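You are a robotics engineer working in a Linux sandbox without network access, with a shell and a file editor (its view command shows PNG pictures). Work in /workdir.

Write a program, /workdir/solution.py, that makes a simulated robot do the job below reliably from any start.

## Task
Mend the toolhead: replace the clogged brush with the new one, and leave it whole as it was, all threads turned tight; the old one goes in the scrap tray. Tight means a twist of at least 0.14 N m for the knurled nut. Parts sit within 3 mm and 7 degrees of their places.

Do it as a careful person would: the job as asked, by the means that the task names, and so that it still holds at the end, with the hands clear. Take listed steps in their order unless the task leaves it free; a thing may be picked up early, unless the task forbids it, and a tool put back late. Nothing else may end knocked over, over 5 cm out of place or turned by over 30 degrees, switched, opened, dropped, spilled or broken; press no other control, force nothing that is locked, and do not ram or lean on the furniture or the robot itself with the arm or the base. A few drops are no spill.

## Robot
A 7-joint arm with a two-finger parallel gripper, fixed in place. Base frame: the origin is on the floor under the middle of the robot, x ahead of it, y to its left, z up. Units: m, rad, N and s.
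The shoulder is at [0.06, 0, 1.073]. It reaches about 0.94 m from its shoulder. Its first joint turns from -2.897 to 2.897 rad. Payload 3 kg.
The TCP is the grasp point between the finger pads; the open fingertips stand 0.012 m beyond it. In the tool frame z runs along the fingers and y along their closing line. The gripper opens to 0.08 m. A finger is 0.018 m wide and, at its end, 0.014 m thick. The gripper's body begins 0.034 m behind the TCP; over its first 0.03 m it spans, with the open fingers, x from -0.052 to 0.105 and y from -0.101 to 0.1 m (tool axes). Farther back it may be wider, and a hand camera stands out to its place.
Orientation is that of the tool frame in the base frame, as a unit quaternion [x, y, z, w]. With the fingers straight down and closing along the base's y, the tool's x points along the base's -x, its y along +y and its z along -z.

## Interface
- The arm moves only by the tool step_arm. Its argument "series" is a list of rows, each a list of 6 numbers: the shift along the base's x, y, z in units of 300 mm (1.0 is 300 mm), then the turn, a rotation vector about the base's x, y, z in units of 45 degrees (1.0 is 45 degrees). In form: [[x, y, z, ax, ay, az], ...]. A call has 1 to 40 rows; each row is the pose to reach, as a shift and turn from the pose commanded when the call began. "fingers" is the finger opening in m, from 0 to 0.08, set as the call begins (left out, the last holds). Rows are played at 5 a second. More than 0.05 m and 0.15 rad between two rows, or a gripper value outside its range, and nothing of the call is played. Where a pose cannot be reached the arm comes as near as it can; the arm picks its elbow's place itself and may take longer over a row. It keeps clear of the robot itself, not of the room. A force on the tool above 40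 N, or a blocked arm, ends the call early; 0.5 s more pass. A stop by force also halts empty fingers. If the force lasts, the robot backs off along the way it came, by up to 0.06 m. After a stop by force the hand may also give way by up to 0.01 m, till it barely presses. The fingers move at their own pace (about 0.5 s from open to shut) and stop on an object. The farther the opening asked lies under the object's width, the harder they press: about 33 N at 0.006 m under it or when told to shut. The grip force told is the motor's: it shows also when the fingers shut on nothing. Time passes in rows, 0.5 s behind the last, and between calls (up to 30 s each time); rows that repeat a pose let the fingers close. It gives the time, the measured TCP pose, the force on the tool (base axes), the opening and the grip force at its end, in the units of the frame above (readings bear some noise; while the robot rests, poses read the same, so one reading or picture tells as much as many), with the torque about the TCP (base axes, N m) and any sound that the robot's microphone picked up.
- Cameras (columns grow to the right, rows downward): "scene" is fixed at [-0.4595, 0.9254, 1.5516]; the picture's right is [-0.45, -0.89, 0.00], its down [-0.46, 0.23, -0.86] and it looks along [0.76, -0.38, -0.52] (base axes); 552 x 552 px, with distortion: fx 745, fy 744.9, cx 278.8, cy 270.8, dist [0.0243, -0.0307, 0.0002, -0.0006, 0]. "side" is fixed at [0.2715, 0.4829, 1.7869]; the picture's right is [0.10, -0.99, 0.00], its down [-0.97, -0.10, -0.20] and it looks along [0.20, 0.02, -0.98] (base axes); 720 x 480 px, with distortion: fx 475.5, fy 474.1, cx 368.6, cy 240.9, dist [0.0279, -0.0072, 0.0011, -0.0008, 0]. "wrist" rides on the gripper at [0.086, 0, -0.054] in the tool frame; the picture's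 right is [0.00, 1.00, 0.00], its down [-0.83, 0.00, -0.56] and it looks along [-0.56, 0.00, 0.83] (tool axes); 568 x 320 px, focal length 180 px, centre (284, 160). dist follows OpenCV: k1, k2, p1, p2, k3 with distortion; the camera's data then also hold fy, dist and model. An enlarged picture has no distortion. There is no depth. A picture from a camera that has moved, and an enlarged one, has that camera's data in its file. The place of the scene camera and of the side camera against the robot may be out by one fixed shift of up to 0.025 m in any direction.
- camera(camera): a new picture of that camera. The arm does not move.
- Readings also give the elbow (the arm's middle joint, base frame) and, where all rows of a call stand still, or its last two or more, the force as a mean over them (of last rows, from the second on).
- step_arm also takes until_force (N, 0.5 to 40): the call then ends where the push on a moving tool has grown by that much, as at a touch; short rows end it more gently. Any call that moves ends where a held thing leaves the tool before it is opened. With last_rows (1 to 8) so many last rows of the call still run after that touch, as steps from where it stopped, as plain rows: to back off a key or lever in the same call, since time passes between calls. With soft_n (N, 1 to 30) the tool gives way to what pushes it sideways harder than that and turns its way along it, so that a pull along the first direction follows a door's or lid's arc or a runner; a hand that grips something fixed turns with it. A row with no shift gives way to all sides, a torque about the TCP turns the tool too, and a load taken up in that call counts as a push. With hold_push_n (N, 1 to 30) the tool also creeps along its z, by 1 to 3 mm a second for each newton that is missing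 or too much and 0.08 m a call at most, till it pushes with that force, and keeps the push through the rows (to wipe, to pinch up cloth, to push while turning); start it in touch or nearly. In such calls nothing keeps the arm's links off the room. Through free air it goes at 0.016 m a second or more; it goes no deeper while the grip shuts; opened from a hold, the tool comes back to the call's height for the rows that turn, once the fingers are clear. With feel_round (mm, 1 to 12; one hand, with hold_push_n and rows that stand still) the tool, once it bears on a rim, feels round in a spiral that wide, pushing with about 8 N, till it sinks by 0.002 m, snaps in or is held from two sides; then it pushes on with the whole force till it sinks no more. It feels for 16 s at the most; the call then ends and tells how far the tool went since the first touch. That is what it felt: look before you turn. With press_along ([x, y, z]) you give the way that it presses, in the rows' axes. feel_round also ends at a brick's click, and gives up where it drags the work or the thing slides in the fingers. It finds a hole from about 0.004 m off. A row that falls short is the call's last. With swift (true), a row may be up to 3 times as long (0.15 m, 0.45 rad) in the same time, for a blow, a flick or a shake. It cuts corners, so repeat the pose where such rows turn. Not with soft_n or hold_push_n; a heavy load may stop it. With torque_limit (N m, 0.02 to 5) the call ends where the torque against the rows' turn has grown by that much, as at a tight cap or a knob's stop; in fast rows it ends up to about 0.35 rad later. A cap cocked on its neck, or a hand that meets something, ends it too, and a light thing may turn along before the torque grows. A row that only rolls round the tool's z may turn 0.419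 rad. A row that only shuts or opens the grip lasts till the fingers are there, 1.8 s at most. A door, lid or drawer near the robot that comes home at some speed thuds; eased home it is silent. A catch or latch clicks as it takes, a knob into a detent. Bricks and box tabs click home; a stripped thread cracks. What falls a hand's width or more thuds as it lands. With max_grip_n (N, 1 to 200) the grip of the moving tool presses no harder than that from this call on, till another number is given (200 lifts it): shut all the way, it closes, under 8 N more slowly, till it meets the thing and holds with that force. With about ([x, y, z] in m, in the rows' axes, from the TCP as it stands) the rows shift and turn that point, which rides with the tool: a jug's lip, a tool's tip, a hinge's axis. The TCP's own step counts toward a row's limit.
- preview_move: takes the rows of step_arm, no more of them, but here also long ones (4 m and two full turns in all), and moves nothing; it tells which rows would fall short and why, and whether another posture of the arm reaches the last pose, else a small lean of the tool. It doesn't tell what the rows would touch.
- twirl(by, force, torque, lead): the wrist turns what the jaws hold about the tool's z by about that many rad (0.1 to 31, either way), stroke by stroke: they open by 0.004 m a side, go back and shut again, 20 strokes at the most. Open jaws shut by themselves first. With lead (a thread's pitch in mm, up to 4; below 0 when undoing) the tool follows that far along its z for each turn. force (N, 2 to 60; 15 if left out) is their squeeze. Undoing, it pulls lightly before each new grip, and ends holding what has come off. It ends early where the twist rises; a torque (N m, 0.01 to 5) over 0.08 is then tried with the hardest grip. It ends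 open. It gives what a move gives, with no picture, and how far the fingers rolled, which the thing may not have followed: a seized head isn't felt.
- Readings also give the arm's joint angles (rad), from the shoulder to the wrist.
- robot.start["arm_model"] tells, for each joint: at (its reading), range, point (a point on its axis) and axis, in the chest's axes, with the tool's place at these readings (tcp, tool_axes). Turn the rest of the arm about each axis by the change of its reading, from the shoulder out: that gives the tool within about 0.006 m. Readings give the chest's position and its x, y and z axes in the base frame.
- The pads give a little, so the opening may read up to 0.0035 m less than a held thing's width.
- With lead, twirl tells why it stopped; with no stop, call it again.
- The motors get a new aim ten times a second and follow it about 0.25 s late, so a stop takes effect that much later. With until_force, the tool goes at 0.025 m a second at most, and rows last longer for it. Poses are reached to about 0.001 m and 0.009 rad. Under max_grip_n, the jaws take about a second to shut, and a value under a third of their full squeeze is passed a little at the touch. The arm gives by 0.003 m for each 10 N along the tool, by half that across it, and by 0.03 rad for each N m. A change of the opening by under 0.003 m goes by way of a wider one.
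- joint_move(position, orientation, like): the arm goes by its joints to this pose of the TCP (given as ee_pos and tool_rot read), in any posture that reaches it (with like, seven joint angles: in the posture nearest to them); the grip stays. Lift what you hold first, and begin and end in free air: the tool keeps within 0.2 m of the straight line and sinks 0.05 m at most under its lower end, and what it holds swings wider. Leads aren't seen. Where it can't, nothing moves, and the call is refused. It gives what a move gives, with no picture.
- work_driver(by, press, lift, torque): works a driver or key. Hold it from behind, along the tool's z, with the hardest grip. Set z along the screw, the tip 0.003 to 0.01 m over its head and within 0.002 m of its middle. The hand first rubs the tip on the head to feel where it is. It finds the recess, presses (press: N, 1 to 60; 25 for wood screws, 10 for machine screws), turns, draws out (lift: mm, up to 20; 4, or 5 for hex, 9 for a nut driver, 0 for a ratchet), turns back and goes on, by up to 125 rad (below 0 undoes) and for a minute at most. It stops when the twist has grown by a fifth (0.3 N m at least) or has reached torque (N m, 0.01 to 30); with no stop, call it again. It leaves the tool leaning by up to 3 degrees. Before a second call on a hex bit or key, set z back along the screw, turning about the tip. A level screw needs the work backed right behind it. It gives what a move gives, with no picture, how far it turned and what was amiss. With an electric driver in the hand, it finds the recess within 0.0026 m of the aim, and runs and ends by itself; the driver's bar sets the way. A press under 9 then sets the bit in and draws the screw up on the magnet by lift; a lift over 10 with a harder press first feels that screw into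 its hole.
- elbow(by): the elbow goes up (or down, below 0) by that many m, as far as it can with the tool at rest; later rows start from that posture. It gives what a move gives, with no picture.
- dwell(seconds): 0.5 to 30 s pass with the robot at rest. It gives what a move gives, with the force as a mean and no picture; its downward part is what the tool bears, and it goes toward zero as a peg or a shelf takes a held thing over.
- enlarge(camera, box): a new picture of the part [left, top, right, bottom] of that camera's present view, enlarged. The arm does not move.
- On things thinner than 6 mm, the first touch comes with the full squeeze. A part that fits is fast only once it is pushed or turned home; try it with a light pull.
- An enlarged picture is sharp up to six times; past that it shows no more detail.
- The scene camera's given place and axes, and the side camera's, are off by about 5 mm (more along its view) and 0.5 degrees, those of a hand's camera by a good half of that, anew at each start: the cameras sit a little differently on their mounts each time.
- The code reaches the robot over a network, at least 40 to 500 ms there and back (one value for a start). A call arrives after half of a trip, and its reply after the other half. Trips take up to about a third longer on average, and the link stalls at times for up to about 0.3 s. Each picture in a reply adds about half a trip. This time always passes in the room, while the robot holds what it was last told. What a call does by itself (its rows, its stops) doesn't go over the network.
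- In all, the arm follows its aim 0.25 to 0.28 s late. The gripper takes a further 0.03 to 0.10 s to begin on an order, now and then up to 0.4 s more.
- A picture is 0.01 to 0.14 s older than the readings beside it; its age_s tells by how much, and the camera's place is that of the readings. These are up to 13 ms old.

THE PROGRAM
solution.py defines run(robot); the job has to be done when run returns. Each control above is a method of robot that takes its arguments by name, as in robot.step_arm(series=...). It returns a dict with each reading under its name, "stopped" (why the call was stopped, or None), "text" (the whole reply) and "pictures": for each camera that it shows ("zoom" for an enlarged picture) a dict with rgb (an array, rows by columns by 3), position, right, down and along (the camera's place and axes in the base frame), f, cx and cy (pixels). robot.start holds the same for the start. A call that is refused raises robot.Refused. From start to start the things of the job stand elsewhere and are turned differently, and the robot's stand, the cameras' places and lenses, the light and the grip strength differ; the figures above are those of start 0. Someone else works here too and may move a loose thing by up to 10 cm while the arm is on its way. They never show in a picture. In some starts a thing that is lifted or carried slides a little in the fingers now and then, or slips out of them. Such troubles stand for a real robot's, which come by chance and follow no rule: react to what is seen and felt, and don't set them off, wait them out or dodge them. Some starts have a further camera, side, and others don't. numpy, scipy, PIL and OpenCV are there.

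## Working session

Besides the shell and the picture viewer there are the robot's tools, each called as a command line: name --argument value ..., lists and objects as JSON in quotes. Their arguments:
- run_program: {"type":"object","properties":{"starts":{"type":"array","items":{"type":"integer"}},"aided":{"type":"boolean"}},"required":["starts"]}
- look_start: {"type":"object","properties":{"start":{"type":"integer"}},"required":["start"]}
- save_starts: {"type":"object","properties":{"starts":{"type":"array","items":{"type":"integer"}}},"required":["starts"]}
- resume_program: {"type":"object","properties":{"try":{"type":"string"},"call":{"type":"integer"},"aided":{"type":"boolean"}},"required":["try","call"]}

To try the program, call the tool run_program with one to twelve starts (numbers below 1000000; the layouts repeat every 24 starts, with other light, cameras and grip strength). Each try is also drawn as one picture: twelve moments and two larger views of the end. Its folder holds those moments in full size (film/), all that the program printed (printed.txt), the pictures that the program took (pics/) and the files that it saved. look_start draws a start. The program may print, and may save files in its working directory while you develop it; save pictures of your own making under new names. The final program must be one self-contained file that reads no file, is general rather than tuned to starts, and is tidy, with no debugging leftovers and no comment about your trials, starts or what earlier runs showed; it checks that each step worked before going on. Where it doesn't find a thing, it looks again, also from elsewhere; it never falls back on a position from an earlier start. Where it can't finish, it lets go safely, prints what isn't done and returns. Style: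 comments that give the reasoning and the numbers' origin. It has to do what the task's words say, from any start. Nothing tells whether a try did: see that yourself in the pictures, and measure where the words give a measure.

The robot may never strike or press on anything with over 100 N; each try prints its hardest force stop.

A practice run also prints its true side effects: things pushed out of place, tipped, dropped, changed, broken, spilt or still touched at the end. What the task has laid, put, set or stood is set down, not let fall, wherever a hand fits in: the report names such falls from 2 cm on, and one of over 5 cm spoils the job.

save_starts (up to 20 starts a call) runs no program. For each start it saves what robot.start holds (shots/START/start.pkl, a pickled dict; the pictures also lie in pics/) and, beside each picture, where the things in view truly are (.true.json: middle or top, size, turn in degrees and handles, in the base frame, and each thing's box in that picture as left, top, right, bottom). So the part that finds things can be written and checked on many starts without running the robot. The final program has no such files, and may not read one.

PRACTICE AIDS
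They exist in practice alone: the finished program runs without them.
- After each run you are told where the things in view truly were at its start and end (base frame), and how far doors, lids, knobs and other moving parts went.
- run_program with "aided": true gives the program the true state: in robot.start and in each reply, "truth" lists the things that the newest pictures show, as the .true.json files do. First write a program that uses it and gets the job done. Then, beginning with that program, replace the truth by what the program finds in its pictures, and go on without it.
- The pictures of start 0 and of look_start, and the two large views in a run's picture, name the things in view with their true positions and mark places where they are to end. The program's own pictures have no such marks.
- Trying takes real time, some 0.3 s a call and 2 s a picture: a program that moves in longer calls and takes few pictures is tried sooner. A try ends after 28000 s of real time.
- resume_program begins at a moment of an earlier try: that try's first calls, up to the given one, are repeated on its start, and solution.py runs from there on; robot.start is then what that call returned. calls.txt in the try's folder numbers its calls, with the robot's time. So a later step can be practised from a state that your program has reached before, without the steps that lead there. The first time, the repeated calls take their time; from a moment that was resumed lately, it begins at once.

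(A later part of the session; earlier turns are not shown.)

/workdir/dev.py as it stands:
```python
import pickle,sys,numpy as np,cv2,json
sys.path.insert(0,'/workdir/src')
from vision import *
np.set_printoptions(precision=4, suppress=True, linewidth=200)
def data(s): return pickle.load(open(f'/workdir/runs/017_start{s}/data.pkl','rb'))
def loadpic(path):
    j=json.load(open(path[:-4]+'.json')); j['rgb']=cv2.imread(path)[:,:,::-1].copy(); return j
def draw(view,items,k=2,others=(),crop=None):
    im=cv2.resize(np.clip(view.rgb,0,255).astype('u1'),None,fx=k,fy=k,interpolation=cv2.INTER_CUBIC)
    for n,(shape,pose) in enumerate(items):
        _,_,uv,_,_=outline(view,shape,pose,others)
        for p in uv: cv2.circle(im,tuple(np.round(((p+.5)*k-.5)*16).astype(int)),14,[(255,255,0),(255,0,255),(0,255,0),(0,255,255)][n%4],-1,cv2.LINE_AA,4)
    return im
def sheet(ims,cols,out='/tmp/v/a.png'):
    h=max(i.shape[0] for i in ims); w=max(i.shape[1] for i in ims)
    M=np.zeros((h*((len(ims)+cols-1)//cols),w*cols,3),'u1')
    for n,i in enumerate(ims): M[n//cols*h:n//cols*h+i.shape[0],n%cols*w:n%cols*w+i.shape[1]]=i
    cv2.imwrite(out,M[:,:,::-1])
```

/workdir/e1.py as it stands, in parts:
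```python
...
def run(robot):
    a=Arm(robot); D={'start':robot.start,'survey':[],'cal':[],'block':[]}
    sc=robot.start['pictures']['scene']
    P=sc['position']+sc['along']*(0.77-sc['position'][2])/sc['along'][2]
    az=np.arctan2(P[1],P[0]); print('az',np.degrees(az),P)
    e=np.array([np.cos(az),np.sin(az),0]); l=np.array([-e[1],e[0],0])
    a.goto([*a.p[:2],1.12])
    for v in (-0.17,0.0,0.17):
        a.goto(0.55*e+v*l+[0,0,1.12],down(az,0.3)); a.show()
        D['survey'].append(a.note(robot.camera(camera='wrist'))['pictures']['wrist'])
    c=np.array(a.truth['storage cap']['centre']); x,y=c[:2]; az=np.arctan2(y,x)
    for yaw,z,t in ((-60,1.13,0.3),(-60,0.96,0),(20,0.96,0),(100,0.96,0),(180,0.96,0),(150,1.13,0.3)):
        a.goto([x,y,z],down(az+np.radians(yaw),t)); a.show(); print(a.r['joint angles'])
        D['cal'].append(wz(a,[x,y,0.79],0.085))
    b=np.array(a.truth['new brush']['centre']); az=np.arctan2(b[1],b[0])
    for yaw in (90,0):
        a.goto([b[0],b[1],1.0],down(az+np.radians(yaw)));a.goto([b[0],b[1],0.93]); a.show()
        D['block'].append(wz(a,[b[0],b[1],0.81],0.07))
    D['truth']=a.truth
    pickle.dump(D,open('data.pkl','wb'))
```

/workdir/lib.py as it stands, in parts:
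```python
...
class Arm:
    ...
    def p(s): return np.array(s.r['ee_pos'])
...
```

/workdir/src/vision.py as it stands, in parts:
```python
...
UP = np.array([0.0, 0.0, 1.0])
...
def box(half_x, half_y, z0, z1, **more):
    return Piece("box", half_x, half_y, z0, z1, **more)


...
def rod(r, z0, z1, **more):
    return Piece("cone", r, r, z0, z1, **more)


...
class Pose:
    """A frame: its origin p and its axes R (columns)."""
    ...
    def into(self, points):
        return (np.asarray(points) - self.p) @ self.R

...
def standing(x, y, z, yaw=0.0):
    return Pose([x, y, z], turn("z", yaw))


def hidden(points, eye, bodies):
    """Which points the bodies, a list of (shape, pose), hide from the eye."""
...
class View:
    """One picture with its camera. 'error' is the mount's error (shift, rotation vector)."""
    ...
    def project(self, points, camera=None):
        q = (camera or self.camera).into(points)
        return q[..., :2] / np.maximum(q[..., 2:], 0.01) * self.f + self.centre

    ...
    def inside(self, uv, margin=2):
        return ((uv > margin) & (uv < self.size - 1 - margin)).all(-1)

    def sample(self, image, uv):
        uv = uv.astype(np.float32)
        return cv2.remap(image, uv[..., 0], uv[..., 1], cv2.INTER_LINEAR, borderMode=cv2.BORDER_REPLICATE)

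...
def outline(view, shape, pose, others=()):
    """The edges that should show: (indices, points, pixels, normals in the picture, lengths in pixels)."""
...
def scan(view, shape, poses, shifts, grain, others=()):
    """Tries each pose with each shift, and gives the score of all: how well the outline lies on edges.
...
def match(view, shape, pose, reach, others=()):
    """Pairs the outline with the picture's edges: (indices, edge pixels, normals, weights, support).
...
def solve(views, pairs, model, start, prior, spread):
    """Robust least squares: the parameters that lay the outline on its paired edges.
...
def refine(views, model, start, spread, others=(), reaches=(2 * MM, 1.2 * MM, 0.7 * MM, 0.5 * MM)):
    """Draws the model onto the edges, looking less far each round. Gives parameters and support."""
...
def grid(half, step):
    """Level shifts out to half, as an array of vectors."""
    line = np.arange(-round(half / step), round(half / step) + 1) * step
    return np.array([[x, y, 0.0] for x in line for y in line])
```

View /tmp/v/a.png

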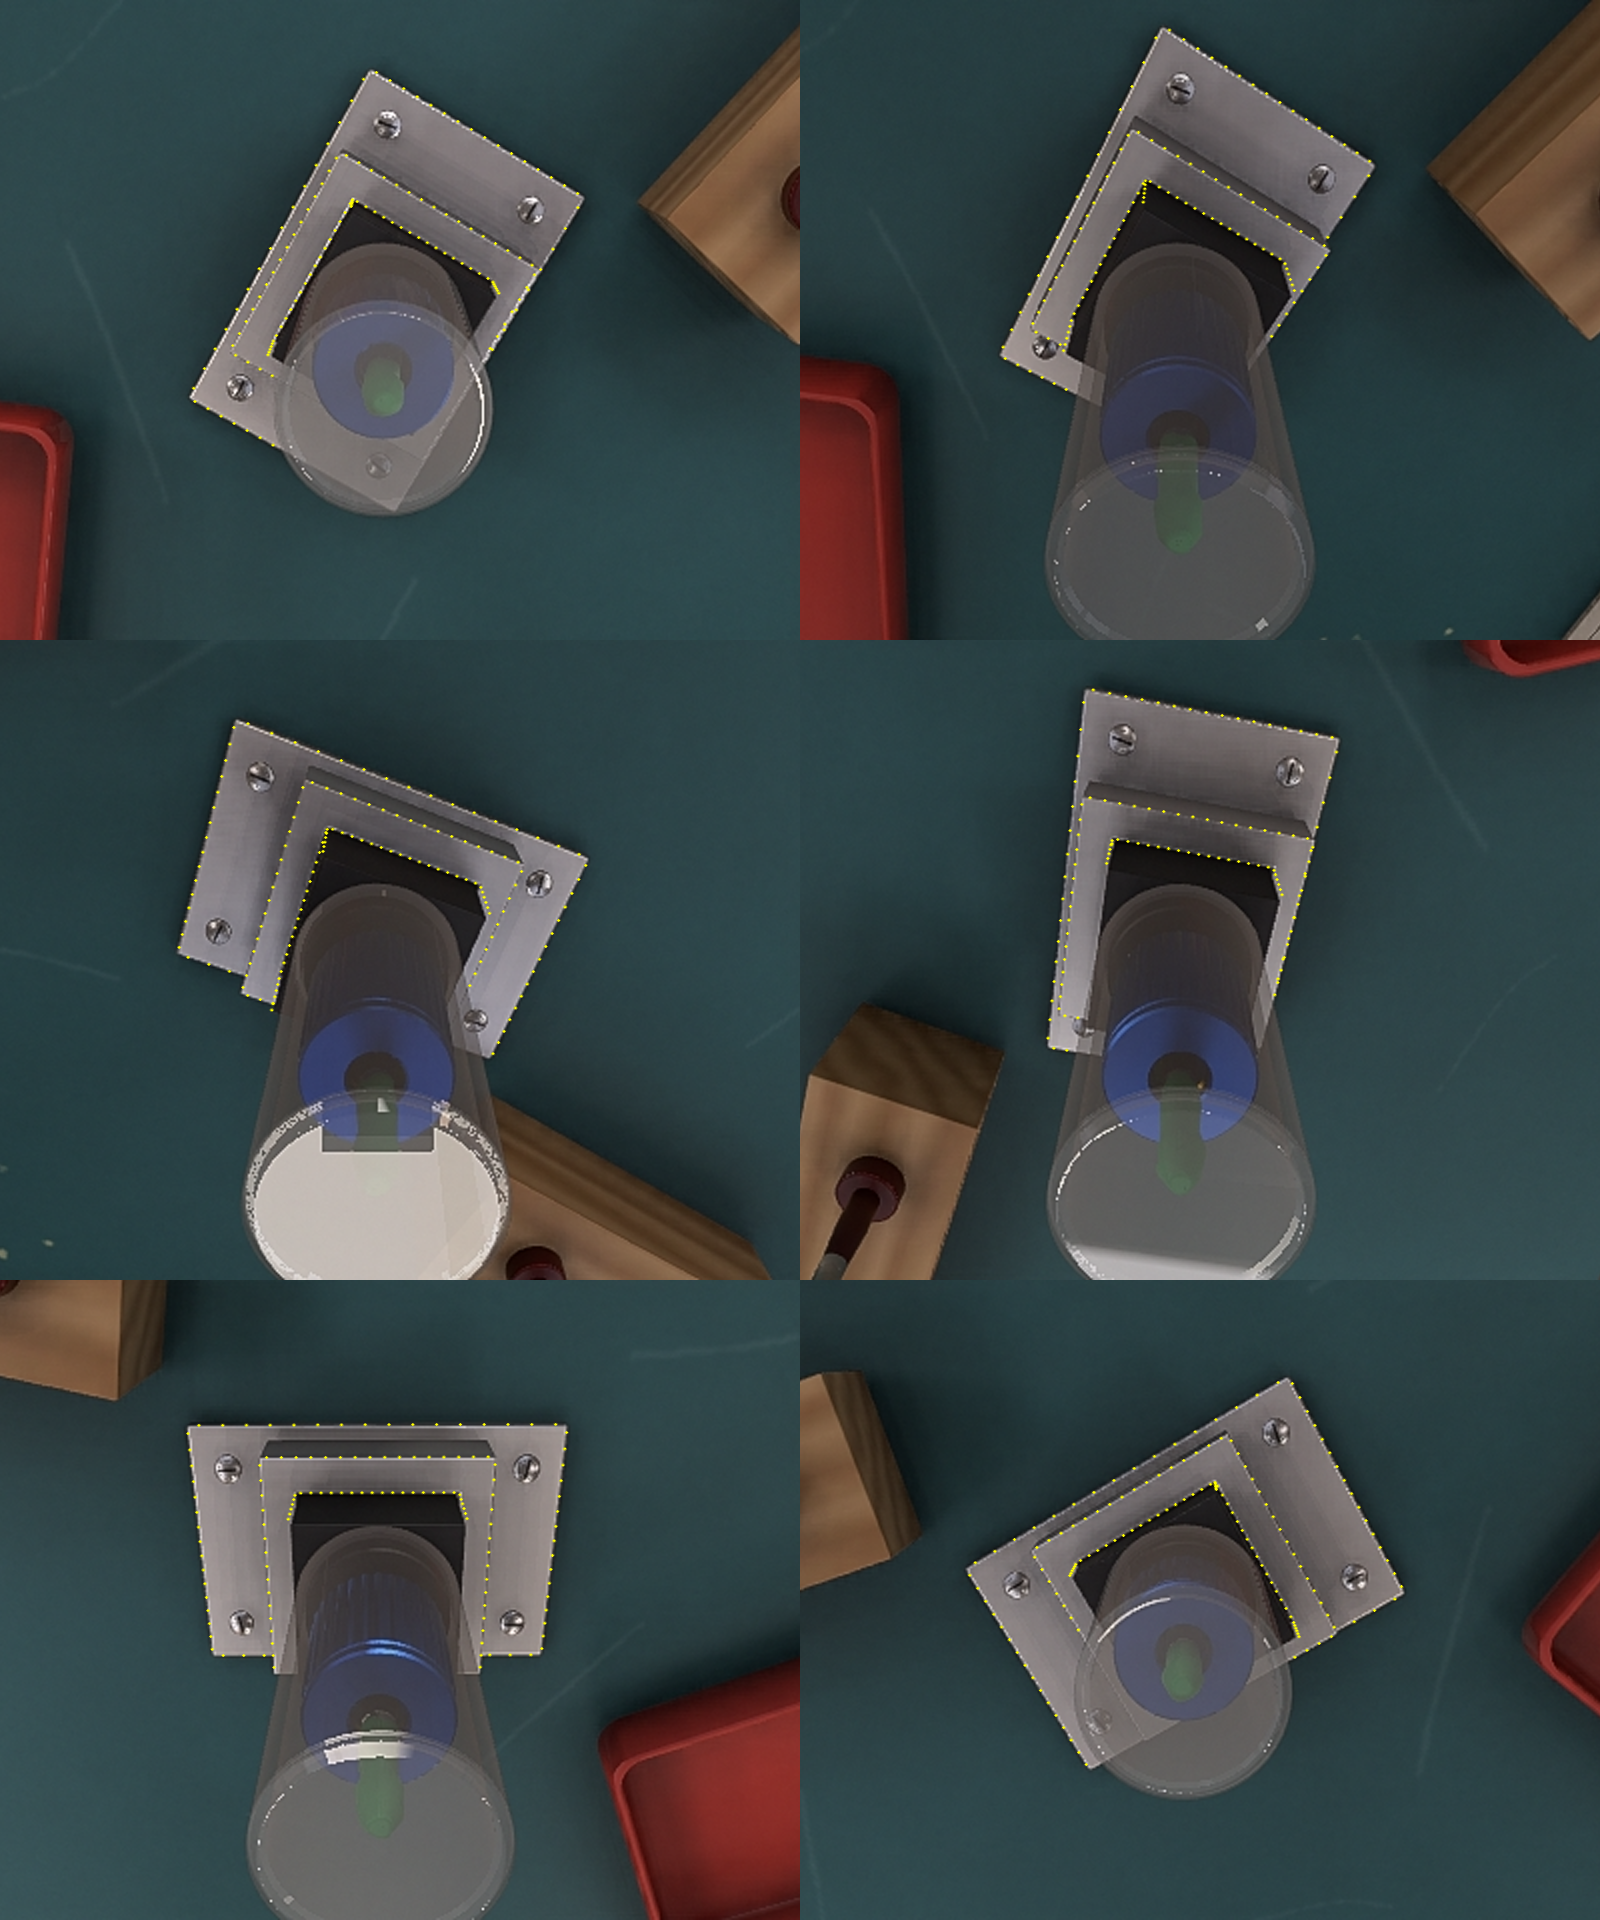

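```bash
cd /workdir; cat > /tmp/cal.py <<'E'
import sys,time; sys.path.insert(0,'/workdir')
from dev import *
def dock(d):
    return [box(d[0],d[1],0,d[2],lines='t'),box(d[3],d[3],d[2],d[4],lines='t'),box(d[5],d[5],d[4],d[6],lines='b'),rod(22.5,54,163,lines='')]
d0=np.array([55,36,5,32,27,22.5,54.])
for s in range(12):
    D=data(s); c=np.array(D['truth']['storage cap']['centre']); t0=time.time()
    c[:2]=(np.round((c[:2]*2**.5-.02)/.05)*.05+.02)/2**.5
    V=[View(p,0.08,np.zeros(6)) for p in D['cal']]
    pairs=[]
    for v in V:
        sh=grid(.012,.0015); poses=[standing(c[0],c[1],.74,np.radians(-45))]
        sc=scan(v,dock(d0),poses,sh,.0015); j=sc[0].argmax()
        m=lambda p:(dock(d0),standing(*p),None)
        x,sup=refine([v],m,[*(poses[0].p+sh[j]),np.radians(-45)],[.005,.005,.005,.05])
        pairs.append(match(v,*m(x)[:2],.001))
    m=lambda p:(dock(d0),standing(*p[:4]),p[4:10])
    x0=np.r_[c[:2],.74,np.radians(-45),np.zeros(6)]; sp=np.r_[.02,.02,.02,.1,[.005]*3,[.01]*3]
    x=solve(V,pairs,m,x0,x0,sp)
    x,sup=refine(V,m,x,sp)
    print(s,((x[:2]-c[:2])*1e3).round(2),x[2].round(4),np.degrees(x[3]).round(2),(x[4:10]*1e3).round(1),round(sup,2),round(time.time()-t0,1))
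    out=[]
    for v,pic in zip(V,D['cal']):
        y,sup=refine([v],lambda p:(dock(d0),standing(*p),None),x[:4],[.005,.005,.005,.05])
        out.append(str(((y-x[:4])*1e3).round(1))+'%.2f'%pic['age_s'])
    print('     ',' '.join(out).replace('  ',' '))
E
python /tmp/cal.py; grep -v '^\[' runs/017_start8/printed.txt | cut -c1-150; cat runs/017_start8/calls.txt | head -40 | cut -c1-120
```

```text
0 [0.   0.83] 0.7382 -44.93 [ 0.9 -1.2  1.1 -2.1  2.7 -3.1] 0.94 0.8
      [ 0.2 -0. -0.  0.1]0.04 [-0.4 -0.2 0.6 1.3]0.03 [-0.1 0. -0.  0.8]0.05 [-0.1 -0.2 1.1 1.4]0.04 [-0. -0. -0.3 -1.1]0.02 [0.2 0.1 0.2 0.7]0.03
1 [1.1  0.22] 0.738 -44.96 [ 0.7 -0.5  3.1  1.2  1.8 -3.6] 0.93 0.8
      [-0. -0.  0.4 -0.3]0.04 [-0.  0.1 0.6 1.2]0.04 [ 0.1 -0. -0.2 -0. ]0.05 [-0.2 -0.1 -0.3 2.1]0.05 [-0.1 0.1 -0.4 0.2]0.05 [ 0. -0.  0.1 0.2]0.03
2 [ 0.63 -0.19] 0.7384 -45.02 [-0.1  1.6  1.8  0.4  0.4  7.4] 0.93 0.7
      [-0.  0.1 0.8 -1.8]0.06 [0.1 0. 1.2 0.3]0.06 [-0.2 -0.3 -0.1 -0.4]0.09 [ 0. -0.2 0.7 1.6]0.07 [-0.1 0. -0.3 0.5]0.08 [-0.1 0.1 0.1 -0.5]0.07
3 [0.43 0.35] 0.7387 -44.72 [-0.9  0.7 -2.3 -0.7 -4.5 -2.9] 1.0 0.7
      [ 0.2 0.1 -0.4 -1.1]0.04 [-0.  0.  0.4 0.5]0.04 [ 0.1 -0.1 -0.2 -0. ]0.05 [ 0.1 -0.2 0.5 1.7]0.04 [-0.2 -0.1 -0.3 -1.7]0.04 [ 0.  0.2 -0.2 -0. ]0.03
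4 [0.08 0.93] 0.7387 -45.08 [ 1.2 -1.   4.1 -3.3  4.2  4.1] 0.86 0.7
      [ 0.2 -0. -0.4 -0.6]0.09 [-0.1 -0.1 1.3 2.7]0.09 [-0.  0.1 -0.7 0.4]0.09 [ 0. -0.1 0.4 1.1]0.08 [-0.3 0.2 -1.1 2.9]0.10 [ 0.  0.1 -0.2 1.3]0.10
5 [ 0.14 -0.96] 0.738 -45.09 [-0.1  1.1 -3.4 -5.3 -3.3  1.5] 0.92 0.7
      [-0.2 -0.1 1.3 -1. ]0.02 [-0.  0.1 1. -0.4]0.03 [-0.1 0.1 -0.3 -0.4]0.04 [0.1 0. 0.1 1.5]0.02 [-0.5 -0.3 -0. -2.8]0.04 [-0.2 -0.3 -0.6 0.9]0.04
6 [0.68 0.36] 0.7381 -45.04 [-2.1 -0.2 -3.8  1.  -0.1  3.1] 0.92 0.8
      [ 0.3 0.1 -0.8 -1.3]0.03 [ 0.1 -0. -0.4 0.9]0.04 [-0.1 0.2 -0.6 1.5]0.04 [ 0.3 -0.3 0.3 -0.2]0.04 [-0.5 -0.3 -0.5 0.7]0.02 [ 0.  0. -0.6 -0.1]0.05
7 [-0.22 -0.07] 0.7372 -45.18 [-1.7 -3.1 -4.8 -1.6  2.6  1.2] 0.85 0.7
      [ 0.1 -0.1 -0.9 0.9]0.03 [-0.5 -0.  1.9 2. ]0.03 [-0.  0.2 -0.8 0.7]0.05 [ 0.2 -0.1 1.2 0.8]0.05 [-0.1 0. -0.6 2. ]0.04 [ 0.  0. -0.2 1.1]0.03
8 [-0.29 -0.56] 0.7373 -45.27 [-0.7 -4.2  1.4 -1.2  4.1  0.8] 0.94 0.7
      [-0.1 -0.  0.7 -0.8]0.02 [0. 0.1 1.4 2.6]0.04 [-0.1 -0.1 -0.3 -0.2]0.03 [-0.1 -0.  0.1 1.4]0.03 [-0.  0.2 -0.3 0.6]0.03 [ 0. -0.  0.2 0.3]0.02
9 [0.28 0.73] 0.7372 -44.74 [ 1.   3.6 -2.8 -3.7  4.  -3.2] 0.94 0.7
      [ 0.2 -0.2 0.1 0.5]0.10 [-0.3 -0.2 0.4 1. ]0.08 [-0.  0.2 -0.2 1. ]0.09 [-0.2 -0.1 0.2 0.7]0.10 [ 0.1 0.2 0.2 -1.5]0.08 [ 0.1 -0.  0.3 -0.4]0.08
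10 [-0.29 -0.61] 0.7392 -44.84 [ 0.7  2.1 -1.9 -0.1 -8.2 -0.6] 0.98 0.7
      [ 0.1 0.1 -0.8 0.2]0.11 [-0. -0.1 0.3 1.2]0.12 [ 0.  0. -0.2 -0.3]0.12 [ 0. -0.2 0.6 0.8]0.11 [-0.1 0. -0.2 -1.7]0.12 [-0.  0.1 0.1 1.4]0.11
11 [ 0.21 -0.8 ] 0.7373 -45.1 [ 1.5 -1.9 -2.2 -3.7 -3.6  6.2] 0.97 0.8
      [ 0.1 -0. -0.4 -0.6]0.04 [-0.  0.  0.3 0.4]0.03 [ 0. -0. -0.1 -0.7]0.03 [-0.1 -0. -0.1 1.2]0.03 [-0.1 0.1 0.2 0.5]0.04 [ 0.1 0.1 -0. -0.2]0.05
az 24.385226683853563 [0.8087 0.3666 0.77  ]
 t 2.2 p [0.5693, 0.0715, 1.1202] e [-1.8 -0.7  0.2] [ 4. -1.  2.] F [0.7, 0.0, -0.6] T [0.01, -0.01, -0.02] w 0.08 0.0  
 t 3.9 p [0.5002, 0.2285, 1.1198] e [-0.7  1.4 -0.2] [-0. -4. -3.] F [-0.2, -0.2, -0.3] T [-0.03, 0.05, 0.03] w 0.08 0.2  
 t 5.5 p [0.4303, 0.383, 1.1213] e [-0.4  1.1  1.3] [-0. -4. -3.] F [0.1, -0.2, 0.4] T [0.0, 0.01, 0.01] w 0.08 0.0  
 t 7.4 p [0.4739, 0.4729, 1.129] e [-0.1 -1.1 -1. ] [ 1. -0. -2.] F [0.8, 0.1, -0.4] T [-0.02, 0.01, 0.02] w 0.08 0.0  
 t 9.1 p [0.474, 0.4737, 0.961] e [ 0.  -0.3  1. ] [-1.  4. -1.] F [0.4, -0.1, 1.0] T [0.02, -0.01, 0.01] w 0.08 0.0  
 t 11.9 p [0.4738, 0.4737, 0.9608] e [-0.2 -0.3  0.8] [ 1. -2. -0.] F [-0.6, 0.1, -0.1] T [-0.01, 0.01, -0.01] w 0.08 0.0  
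 t 14.8 p [0.4734, 0.4749, 0.9607] e [-0.6  0.9  0.7] [-1. -4.  3.] F [-0.7, -0.3, 0.1] T [0.0, 0.04, -0.02] w 0.08 0.1  
 t 17.7 p [0.4735, 0.474, 0.9606] e [-0.5  0.   0.6] [ 3. -1.  5.] F [-0.6, 0.6, -0.4] T [0.01, 0.02, 0.0] w 0.08 0.1  
 t 19.3 p [0.4745, 0.4724, 1.1302] e [ 0.5 -1.6  0.2] [-3. -0. -2.] F [0.1, 0.0, -0.5] T [0.02, 0.02, -0.01] w 0.08 0.1  
 t 22.9 p [0.45, 0.6942, 1.0217] e [0. 0. 0.] [0. 0. 0.] F [0.4, -0.3, 0.2] T [-0.01, 0.0, 0.01] w 0.08 0.1  {'out of reach, approached as far as the 
 t 25.0 p [0.4483, 0.699, 1.0114] e [0. 0. 0.] [0. 0. 0.] F [0.0, -0.1, 0.5] T [0.03, 0.01, -0.01] w 0.08 0.1  {'out of reach, approached as far as th
1 0.8 s step_arm
2 2.2 s step_arm
3 2.2 s camera
4 3.9 s step_arm
5 3.9 s camera
6 5.5 s step_arm
7 5.6 s camera
8 7.4 s step_arm
9 7.5 s enlarge
10 9.1 s step_arm
11 9.1 s enlarge
12 11.9 s step_arm
13 12.0 s enlarge
14 14.8 s step_arm
15 14.9 s enlarge
16 17.7 s step_arm
17 17.7 s enlarge
18 19.3 s step_arm
19 19.4 s enlarge
20 21.9 s step_arm
21 22.9 s step_arm
22 23.0 s enlarge
23 23.9 s step_arm
24 25.0 s step_arm
25 25.1 s enlarge
```

```bash
cd /workdir; cat > /tmp/cal.py <<'E'
import sys,time; sys.path.insert(0,'/workdir')
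from dev import *
def dock(d):
    return [box(d[0],d[1],0,d[2],lines='t'),box(d[3],d[6],d[2],d[4],lines='t'),box(d[5],d[7],d[4],54,lines='b'),rod(22.5,54,163,lines='')]
d0=np.array([55,36,5,32,27,22.5,32,22.5])
res=[]
for s in range(12):
    D=data(s); c=np.array(D['truth']['storage cap']['centre']); t0=time.time()
    c[:2]=(np.round((c[:2]*2**.5-.02)/.05)*.05+.02)/2**.5
    V=[View(p,0.08,np.zeros(6)) for p in D['cal']]
    pairs=[]
    for v in V:
        sh=grid(.012,.0015); poses=[standing(c[0],c[1],.74,np.radians(-45))]
        sc=scan(v,dock(d0),poses,sh,.0015); j=sc[0].argmax()
        m=lambda p:(dock(d0),standing(*p),None)
        x,sup=refine([v],m,[*(poses[0].p+sh[j]),np.radians(-45)],[.005,.005,.005,.05])
        pairs.append(match(v,*m(x)[:2],.001))
    m=lambda p:(dock(d0),standing(*p[:4]),p[4:10])
    x0=np.r_[c[:2],.74,np.radians(-45),np.zeros(6)]; sp=np.r_[.02,.02,.02,.1,[.005]*3,[.01]*3]
    x=solve(V,pairs,m,x0,x0,sp)
    x,sup=refine(V,m,x,sp)
    m=lambda p:(dock(p[10:]),standing(*p[:4]),p[4:10])
    x,sup=refine(V,m,np.r_[x,d0],np.r_[sp,[2]*8],reaches=[.001]*4)
    res.append(x)
    rms=[]
    for v in V:
        k,e,n,w,_=match(v,*m(x)[:2],.001); _,_,uv,_,_=outline(v,*m(x)[:2]); rms.append(np.median(abs(((uv-e)*n).sum(1))))
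    print(s,((x[:2]-c[:2])*1e3).round(2),x[2].round(4),np.degrees(x[3]).round(2),(x[4:10]*1e3).round(1),x[10:].round(2),round(sup,2),np.round(rms,2))
print(np.median(res,0))
E
python /tmp/cal.py
```

```text
0 [0.   0.85] 0.7371 -44.96 [ 0.8 -2.   1.4 -3.5  2.6 -2. ] [55.03 36.2   5.01 32.   26.98 22.58 32.25 22.52] 0.97 [0.25 0.33 0.15 0.23 0.09 0.18]
1 [1.15 0.25] 0.7376 -45.05 [ 0.6 -0.6  3.   1.3  1.8 -2.1] [55.05 36.15  4.73 32.15 27.26 22.46 32.21 22.47] 0.93 [0.14 0.15 0.17 0.11 0.31 0.16]
2 [ 0.62 -0.2 ] 0.7392 -45.3 [-0.5  2.5  1.1  2.2  0.4 11.9] [55.01 36.21  4.77 32.05 27.24 22.53 32.23 22.35] 0.97 [0.14 0.34 0.27 0.12 0.25 0.15]
3 [0.43 0.36] 0.7401 -44.69 [-0.9  1.2 -1.9  0.1 -4.4 -3.4] [54.72 35.85  4.93 31.81 27.09 22.56 31.87 22.48] 0.99 [0.2  0.08 0.23 0.14 0.23 0.18]
4 [0.04 1.01] 0.742 -45.06 [1.7 2.1 1.7 1.6 2.8 3.5] [54.87 36.17  4.68 31.89 27.35 22.42 32.26 22.23] 0.92 [0.16 0.16 0.11 0.43 0.26 0.13]
5 [ 0.33 -0.82] 0.7394 -45.06 [-0.6  2.4 -4.8 -4.2 -1.9  1.4] [54.94 36.23  4.91 32.01 27.11 22.3  32.19 22.46] 0.94 [0.12 0.14 0.14 0.28 0.46 0.22]
6 [0.45 0.39] 0.7424 -44.98 [-1.8  2.3 -5.6  4.  -0.8  2.1] [54.61 35.87  4.77 31.73 27.27 22.54 31.92 22.35] 0.93 [0.15 0.15 0.22 0.38 0.18 0.1 ]
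7 [-0.23 -0.03] 0.7375 -45.16 [-1.3 -2.4 -6.  -0.2  1.3  1.2] [55.08 36.38  4.91 32.   27.09 22.6  32.44 22.29] 0.94 [0.12 0.24 0.21 0.25 0.17 0.09]
8 [-0.28 -0.57] 0.7375 -45.28 [-0.6 -3.5  0.3  0.1  4.   0.8] [55.14 36.28  4.85 32.14 27.15 22.47 32.31 22.36] 0.97 [0.1  0.26 0.12 0.13 0.29 0.11]
9 [0.29 0.75] 0.7361 -44.83 [ 0.9  2.6 -2.2 -5.2  3.9 -1.1] [54.99 36.12  5.09 31.97 26.9  22.48 32.13 22.65] 0.95 [0.17 0.25 0.22 0.18 0.23 0.16]
10 [-0.29 -0.6 ] 0.7398 -44.9 [ 0.6  2.3 -1.9  0.3 -8.3  0.7] [54.89 35.99  4.86 31.84 27.15 22.62 32.   22.57] 0.99 [0.15 0.18 0.13 0.27 0.11 0.13]
11 [ 0.22 -0.79] 0.7376 -45.15 [ 1.4 -2.  -1.8 -3.7 -3.6  7.3] [54.87 35.98  4.87 31.92 27.13 22.66 31.98 22.57] 0.97 [0.13 0.1  0.15 0.1  0.17 0.12]
[ 0.4922  0.509   0.7384 -0.7864  0.      0.0017 -0.0018  0.0001  0.0008  0.001  54.9648 36.1587  4.8632 31.9826 27.1417 22.5352 32.1999 22.4664]
```

```bash
cd /workdir
cat > /tmp/sv.py <<'E'
import sys,time; sys.path.insert(0,'/workdir')
from dev import *
CELL=.004
def tints(rgb):
    r,g,b=np.moveaxis(rgb+4,-1,0)
    return (g-r)/(g+r),(g-b)/(g+b)
ims=[]
for s in range(12):
    D=data(s); V=[View(p,0.08,np.zeros(6)) for p in D['survey']]
    xs=np.arange(-0.1,1.2,CELL); X,Y=np.meshgrid(xs,xs,indexing='ij')
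    def lay(v,z,st=1):
        P=np.dstack([X,Y,np.full_like(X,z)])[::st,::st]
        uv=v.project(P); ok=v.inside(uv)&~hidden(P.reshape(-1,3),v.camera.p,[v.hand]).reshape(P.shape[:2])
        return v.sample(v.rgb,uv),ok
    t0=time.time()
    out=[]
    zs=np.arange(.6,.9,.01)
    for z in zs:
        L=[lay(v,z,2) for v in V]; T=[np.clip(tints(l[0])[0]/.1,0,1) for l in L]
        num=den=0
        for i,j in((0,1),(1,2),(0,2)):
            ok=L[i][1]&L[j][1]; num+=np.minimum(T[i],T[j])[ok].sum(); den+=np.maximum(T[i],T[j])[ok].sum()
        out.append(num/den)
    print(s,zs[np.argmax(out)].round(3),np.round(out[10:20],3),round(time.time()-t0,1))
    L=[lay(v,.74) for v in V]
    T=np.max([np.where(l[1],tints(l[0])[0],-1) for l in L],0)
    print('   med',np.median(T[T>.08]).round(2))
    im=np.repeat(np.clip(T*600+100,0,255)[...,None],3,2).astype('u1'); im[T==-1]=(0,0,80)
    if s%2==0: ims+= [im[::-1,::-1],(L[1][0]*L[1][1][...,None]).astype('u1')[::-1,::-1]]
sheet(ims,4)
E
python /tmp/sv.py
```

```text
0 0.74 [0.865 0.875 0.888 0.901 0.912 0.912 0.905 0.896 0.887 0.876] 1.2
   med 0.24
1 0.75 [0.903 0.908 0.917 0.928 0.932 0.937 0.929 0.923 0.907 0.898] 1.0
   med 0.28
2 0.75 [0.895 0.906 0.918 0.932 0.945 0.951 0.948 0.94  0.928 0.917] 1.0
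   med 0.25
3 0.75 [0.9   0.911 0.922 0.936 0.946 0.947 0.942 0.932 0.921 0.91 ] 1.0
   med 0.23
4 0.74 [0.885 0.894 0.91  0.916 0.927 0.926 0.921 0.912 0.901 0.886] 1.0
   med 0.27
5 0.74 [0.888 0.899 0.909 0.922 0.924 0.916 0.91  0.897 0.885 0.866] 1.0
   med 0.28
6 0.74 [0.912 0.922 0.936 0.941 0.949 0.943 0.939 0.923 0.905 0.89 ] 1.0
   med 0.25
7 0.74 [0.913 0.925 0.935 0.949 0.955 0.945 0.942 0.934 0.921 0.914] 1.1
   med 0.25
8 0.75 [0.875 0.888 0.902 0.914 0.924 0.926 0.923 0.915 0.9   0.884] 1.0
   med 0.24
9 0.74 [0.881 0.894 0.907 0.921 0.927 0.926 0.922 0.913 0.903 0.889] 1.1
   med 0.24
10 0.75 [0.887 0.899 0.911 0.922 0.932 0.938 0.936 0.931 0.921 0.912] 1.2
   med 0.19
11 0.74 [0.91  0.921 0.934 0.949 0.957 0.953 0.947 0.933 0.92  0.911] 1.2
   med 0.22
```

View /tmp/v/a.png

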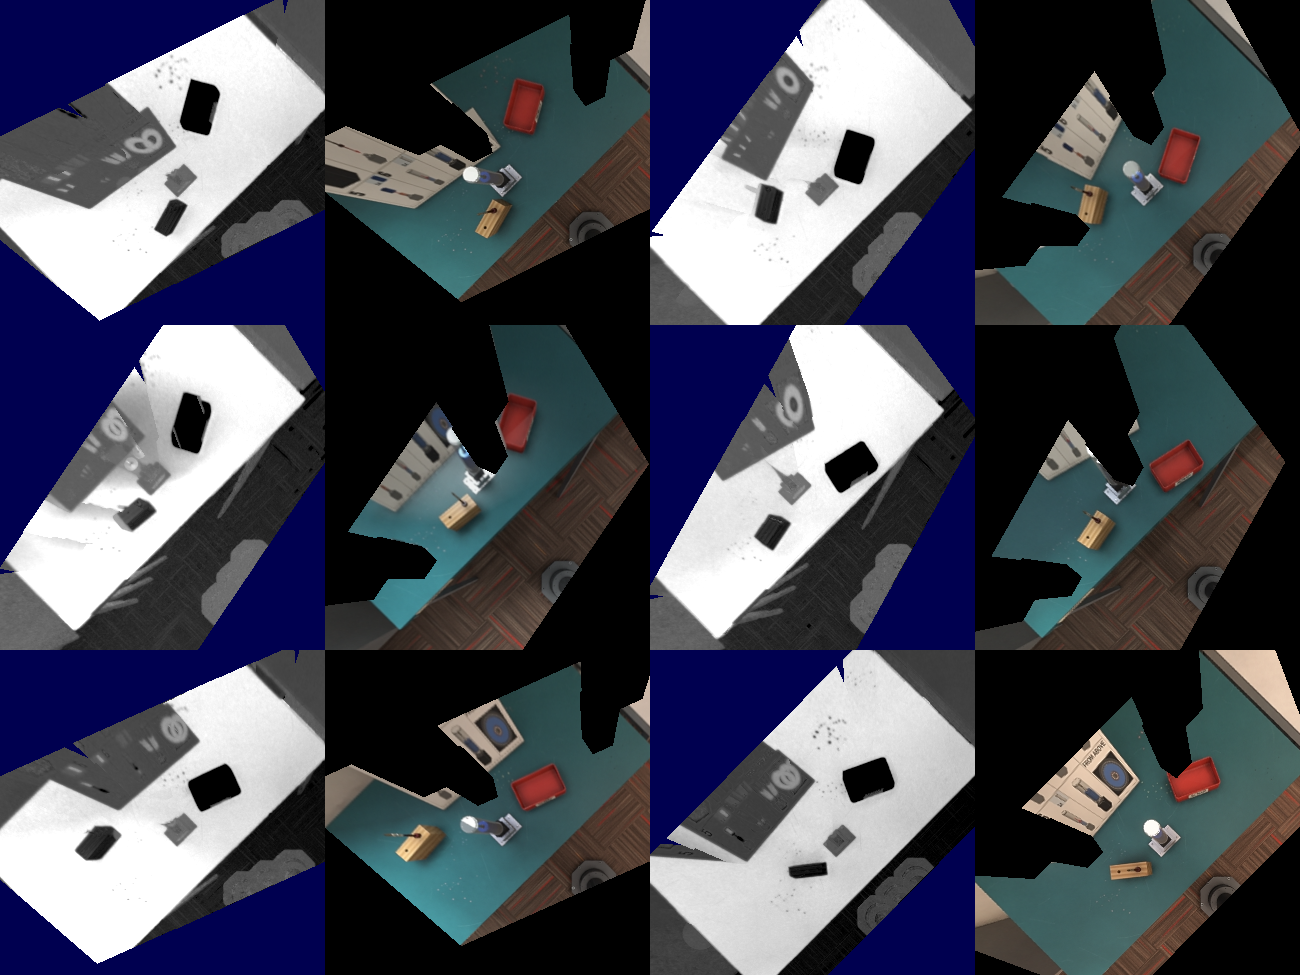

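```bash
cd /workdir; for r in runs/00[6-9]_start2 runs/01[0-6]_start2; do echo $r $(ls $r/pics/*.png | xargs -n1 basename | grep -v 000_ | tr '\n' ' '); done; python - <<'E'
import glob,json,cv2,numpy as np,sys
sys.path.insert(0,'/workdir')
from dev import *
ims=[]
for f in sorted(glob.glob('runs/00[6-9]_start2/pics/*.png')+glob.glob('runs/01[0-6]_start2/pics/*.png')):
    if '000_' in f: continue
    p=loadpic(f)
    if p['rgb'].shape[:2]!=(320,568): continue
    im=cv2.resize(p['rgb'],(284,160),interpolation=cv2.INTER_AREA); cv2.putText(im,f[5:8]+'/'+f.split('/')[-1][:5],(2,12),0,.45,(255,255,0)); ims.append(im)
print(len(ims)); sheet(ims,6)
E
```

```text
runs/006_start2 038_scene.png 039_zoom.png 049_wrist.png 050_zoom.png 055_scene.png 056_zoom.png 057_wrist.png 058_zoom.png
runs/007_start2 060_zoom.png 066_wrist.png 067_zoom.png
runs/008_start2 069_zoom.png 072_scene.png 073_zoom.png 083_wrist.png 084_zoom.png 085_wrist.png 086_zoom.png 088_scene.png 089_zoom.png
runs/009_start2 048_scene.png 049_zoom.png 050_side.png 051_zoom.png 078_wrist.png 079_zoom.png
runs/010_start2 092_zoom.png 101_wrist.png 102_zoom.png 106_wrist.png 107_zoom.png 110_scene.png 111_zoom.png 121_wrist.png 122_zoom.png 133_wrist.png 134_zoom.png 135_scene.png 136_zoom.png 148_scene.png 149_zoom.png
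runs/011_start2 124_zoom.png 133_wrist.png 134_zoom.png 145_scene.png 146_zoom.png 149_scene.png 150_zoom.png 163_wrist.png 164_zoom.png 172_wrist.png 173_zoom.png
runs/012_start2 175_zoom.png 178_wrist.png 179_zoom.png 182_scene.png 183_zoom.png 192_wrist.png 193_zoom.png 203_wrist.png 204_zoom.png 216_scene.png 217_zoom.png
runs/013_start2 219_zoom.png 234_wrist.png 235_zoom.png 249_wrist.png 250_zoom.png 255_wrist.png 256_zoom.png
runs/014_start2 257_zoom.png 272_wrist.png 273_zoom.png 288_wrist.png 289_zoom.png 314_scene.png 315_zoom.png
runs/015_start2
runs/016_start2
47ls: cannot access 'runs/015_start2/pics/*.png': No such file or directory
basename: missing operand
Try 'basename --help' for more information.
ls: cannot access 'runs/016_start2/pics/*.png': No such file or directory
basename: missing operand
Try 'basename --help' for more information.
```

View /tmp/v/a.png

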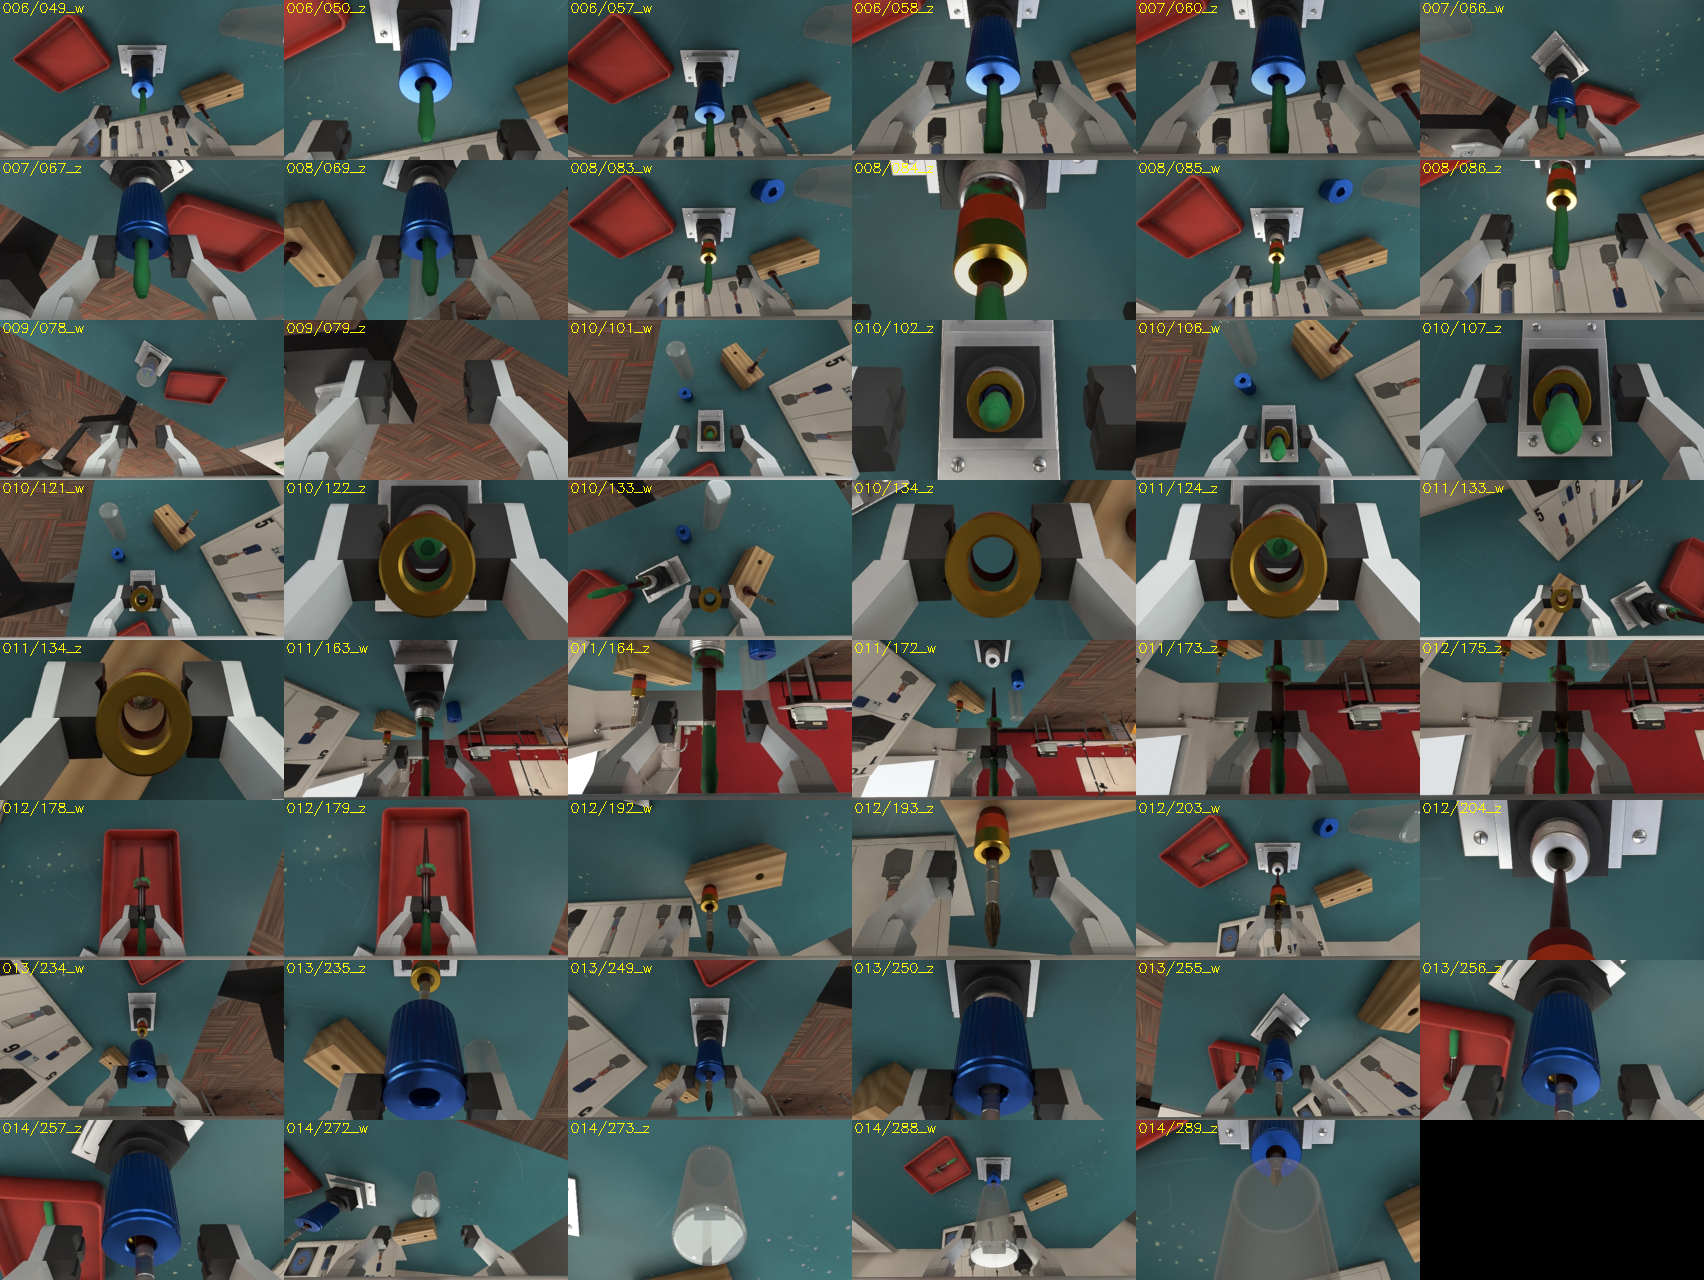

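```bash
cd /workdir; cat > /tmp/pr.py <<'E'
import sys,time; sys.path.insert(0,'/workdir')
from dev import *
E=np.array([-0.1,1.6,1.8,0.4,0.4,7.4])*1e-3
def V(n,w): return View(loadpic(f'runs/{n[:3]}_start2/pics/{n[4:]}.png'),w,E)
def side(v,pose,z0,z1,half=.025,k=6000):
    # rectify the plane through the axis that faces the camera
    e=pose.into(v.camera.p); d=np.array([-e[1],e[0],0]); d/=np.linalg.norm(d)
    U,Z=np.meshgrid(np.arange(-half,half,1/k),np.arange(z1,z0,-1/k))
    im=np.clip(v.sample(v.rgb,v.project(pose.out(U[...,None]*d+Z[...,None]*UP)))*1.4,0,255).astype('u1')
    for z in np.arange(np.ceil(z0*100),z1*100):
        r=int((z1-z/100)*k); im[min(r,len(im)-1),::5]=(255,255,0); cv2.putText(im,str(int(z*10)),(0,r-2),0,.4,(255,255,255))
    for u in range(-4,5): im[::8,int((u*.005+half)*k)]=(0,255,255)
    return im
T=standing(.4388,.5089,.77)
ims=[side(V('011/163_wrist',.04),T,-.005,.13),side(V('011/164_zoom',.04),T,-.005,.13)]
for n,dz in (('011/173_zoom',.86-.77),('012/203_wrist',.84-.744),('012/204_zoom',.84-.744)):
    v=V(n,.007); ims.append(side(v,Pose(v.tool.p-[0,0,dz]),-.005,.13))
ims.append(side(V('012/193_zoom',.04),standing(.406,.696,.744),-.005,.13))
sheet(ims,6)
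E
python /tmp/pr.py; python - <<'E'
import sys; sys.path.insert(0,'/workdir')
from dev import *
sheet([loadpic(f'/workdir/runs/{n[:3]}_start2/pics/{n[4:]}.png')['rgb'] for n in ('008/084_zoom','010/134_zoom','013/235_zoom','014/273_zoom','014/288_wrist','014/289_zoom','012/204_zoom','012/193_zoom','013/256_zoom')],3,'/tmp/v/b.png')
E
```

```text
(no output)
```

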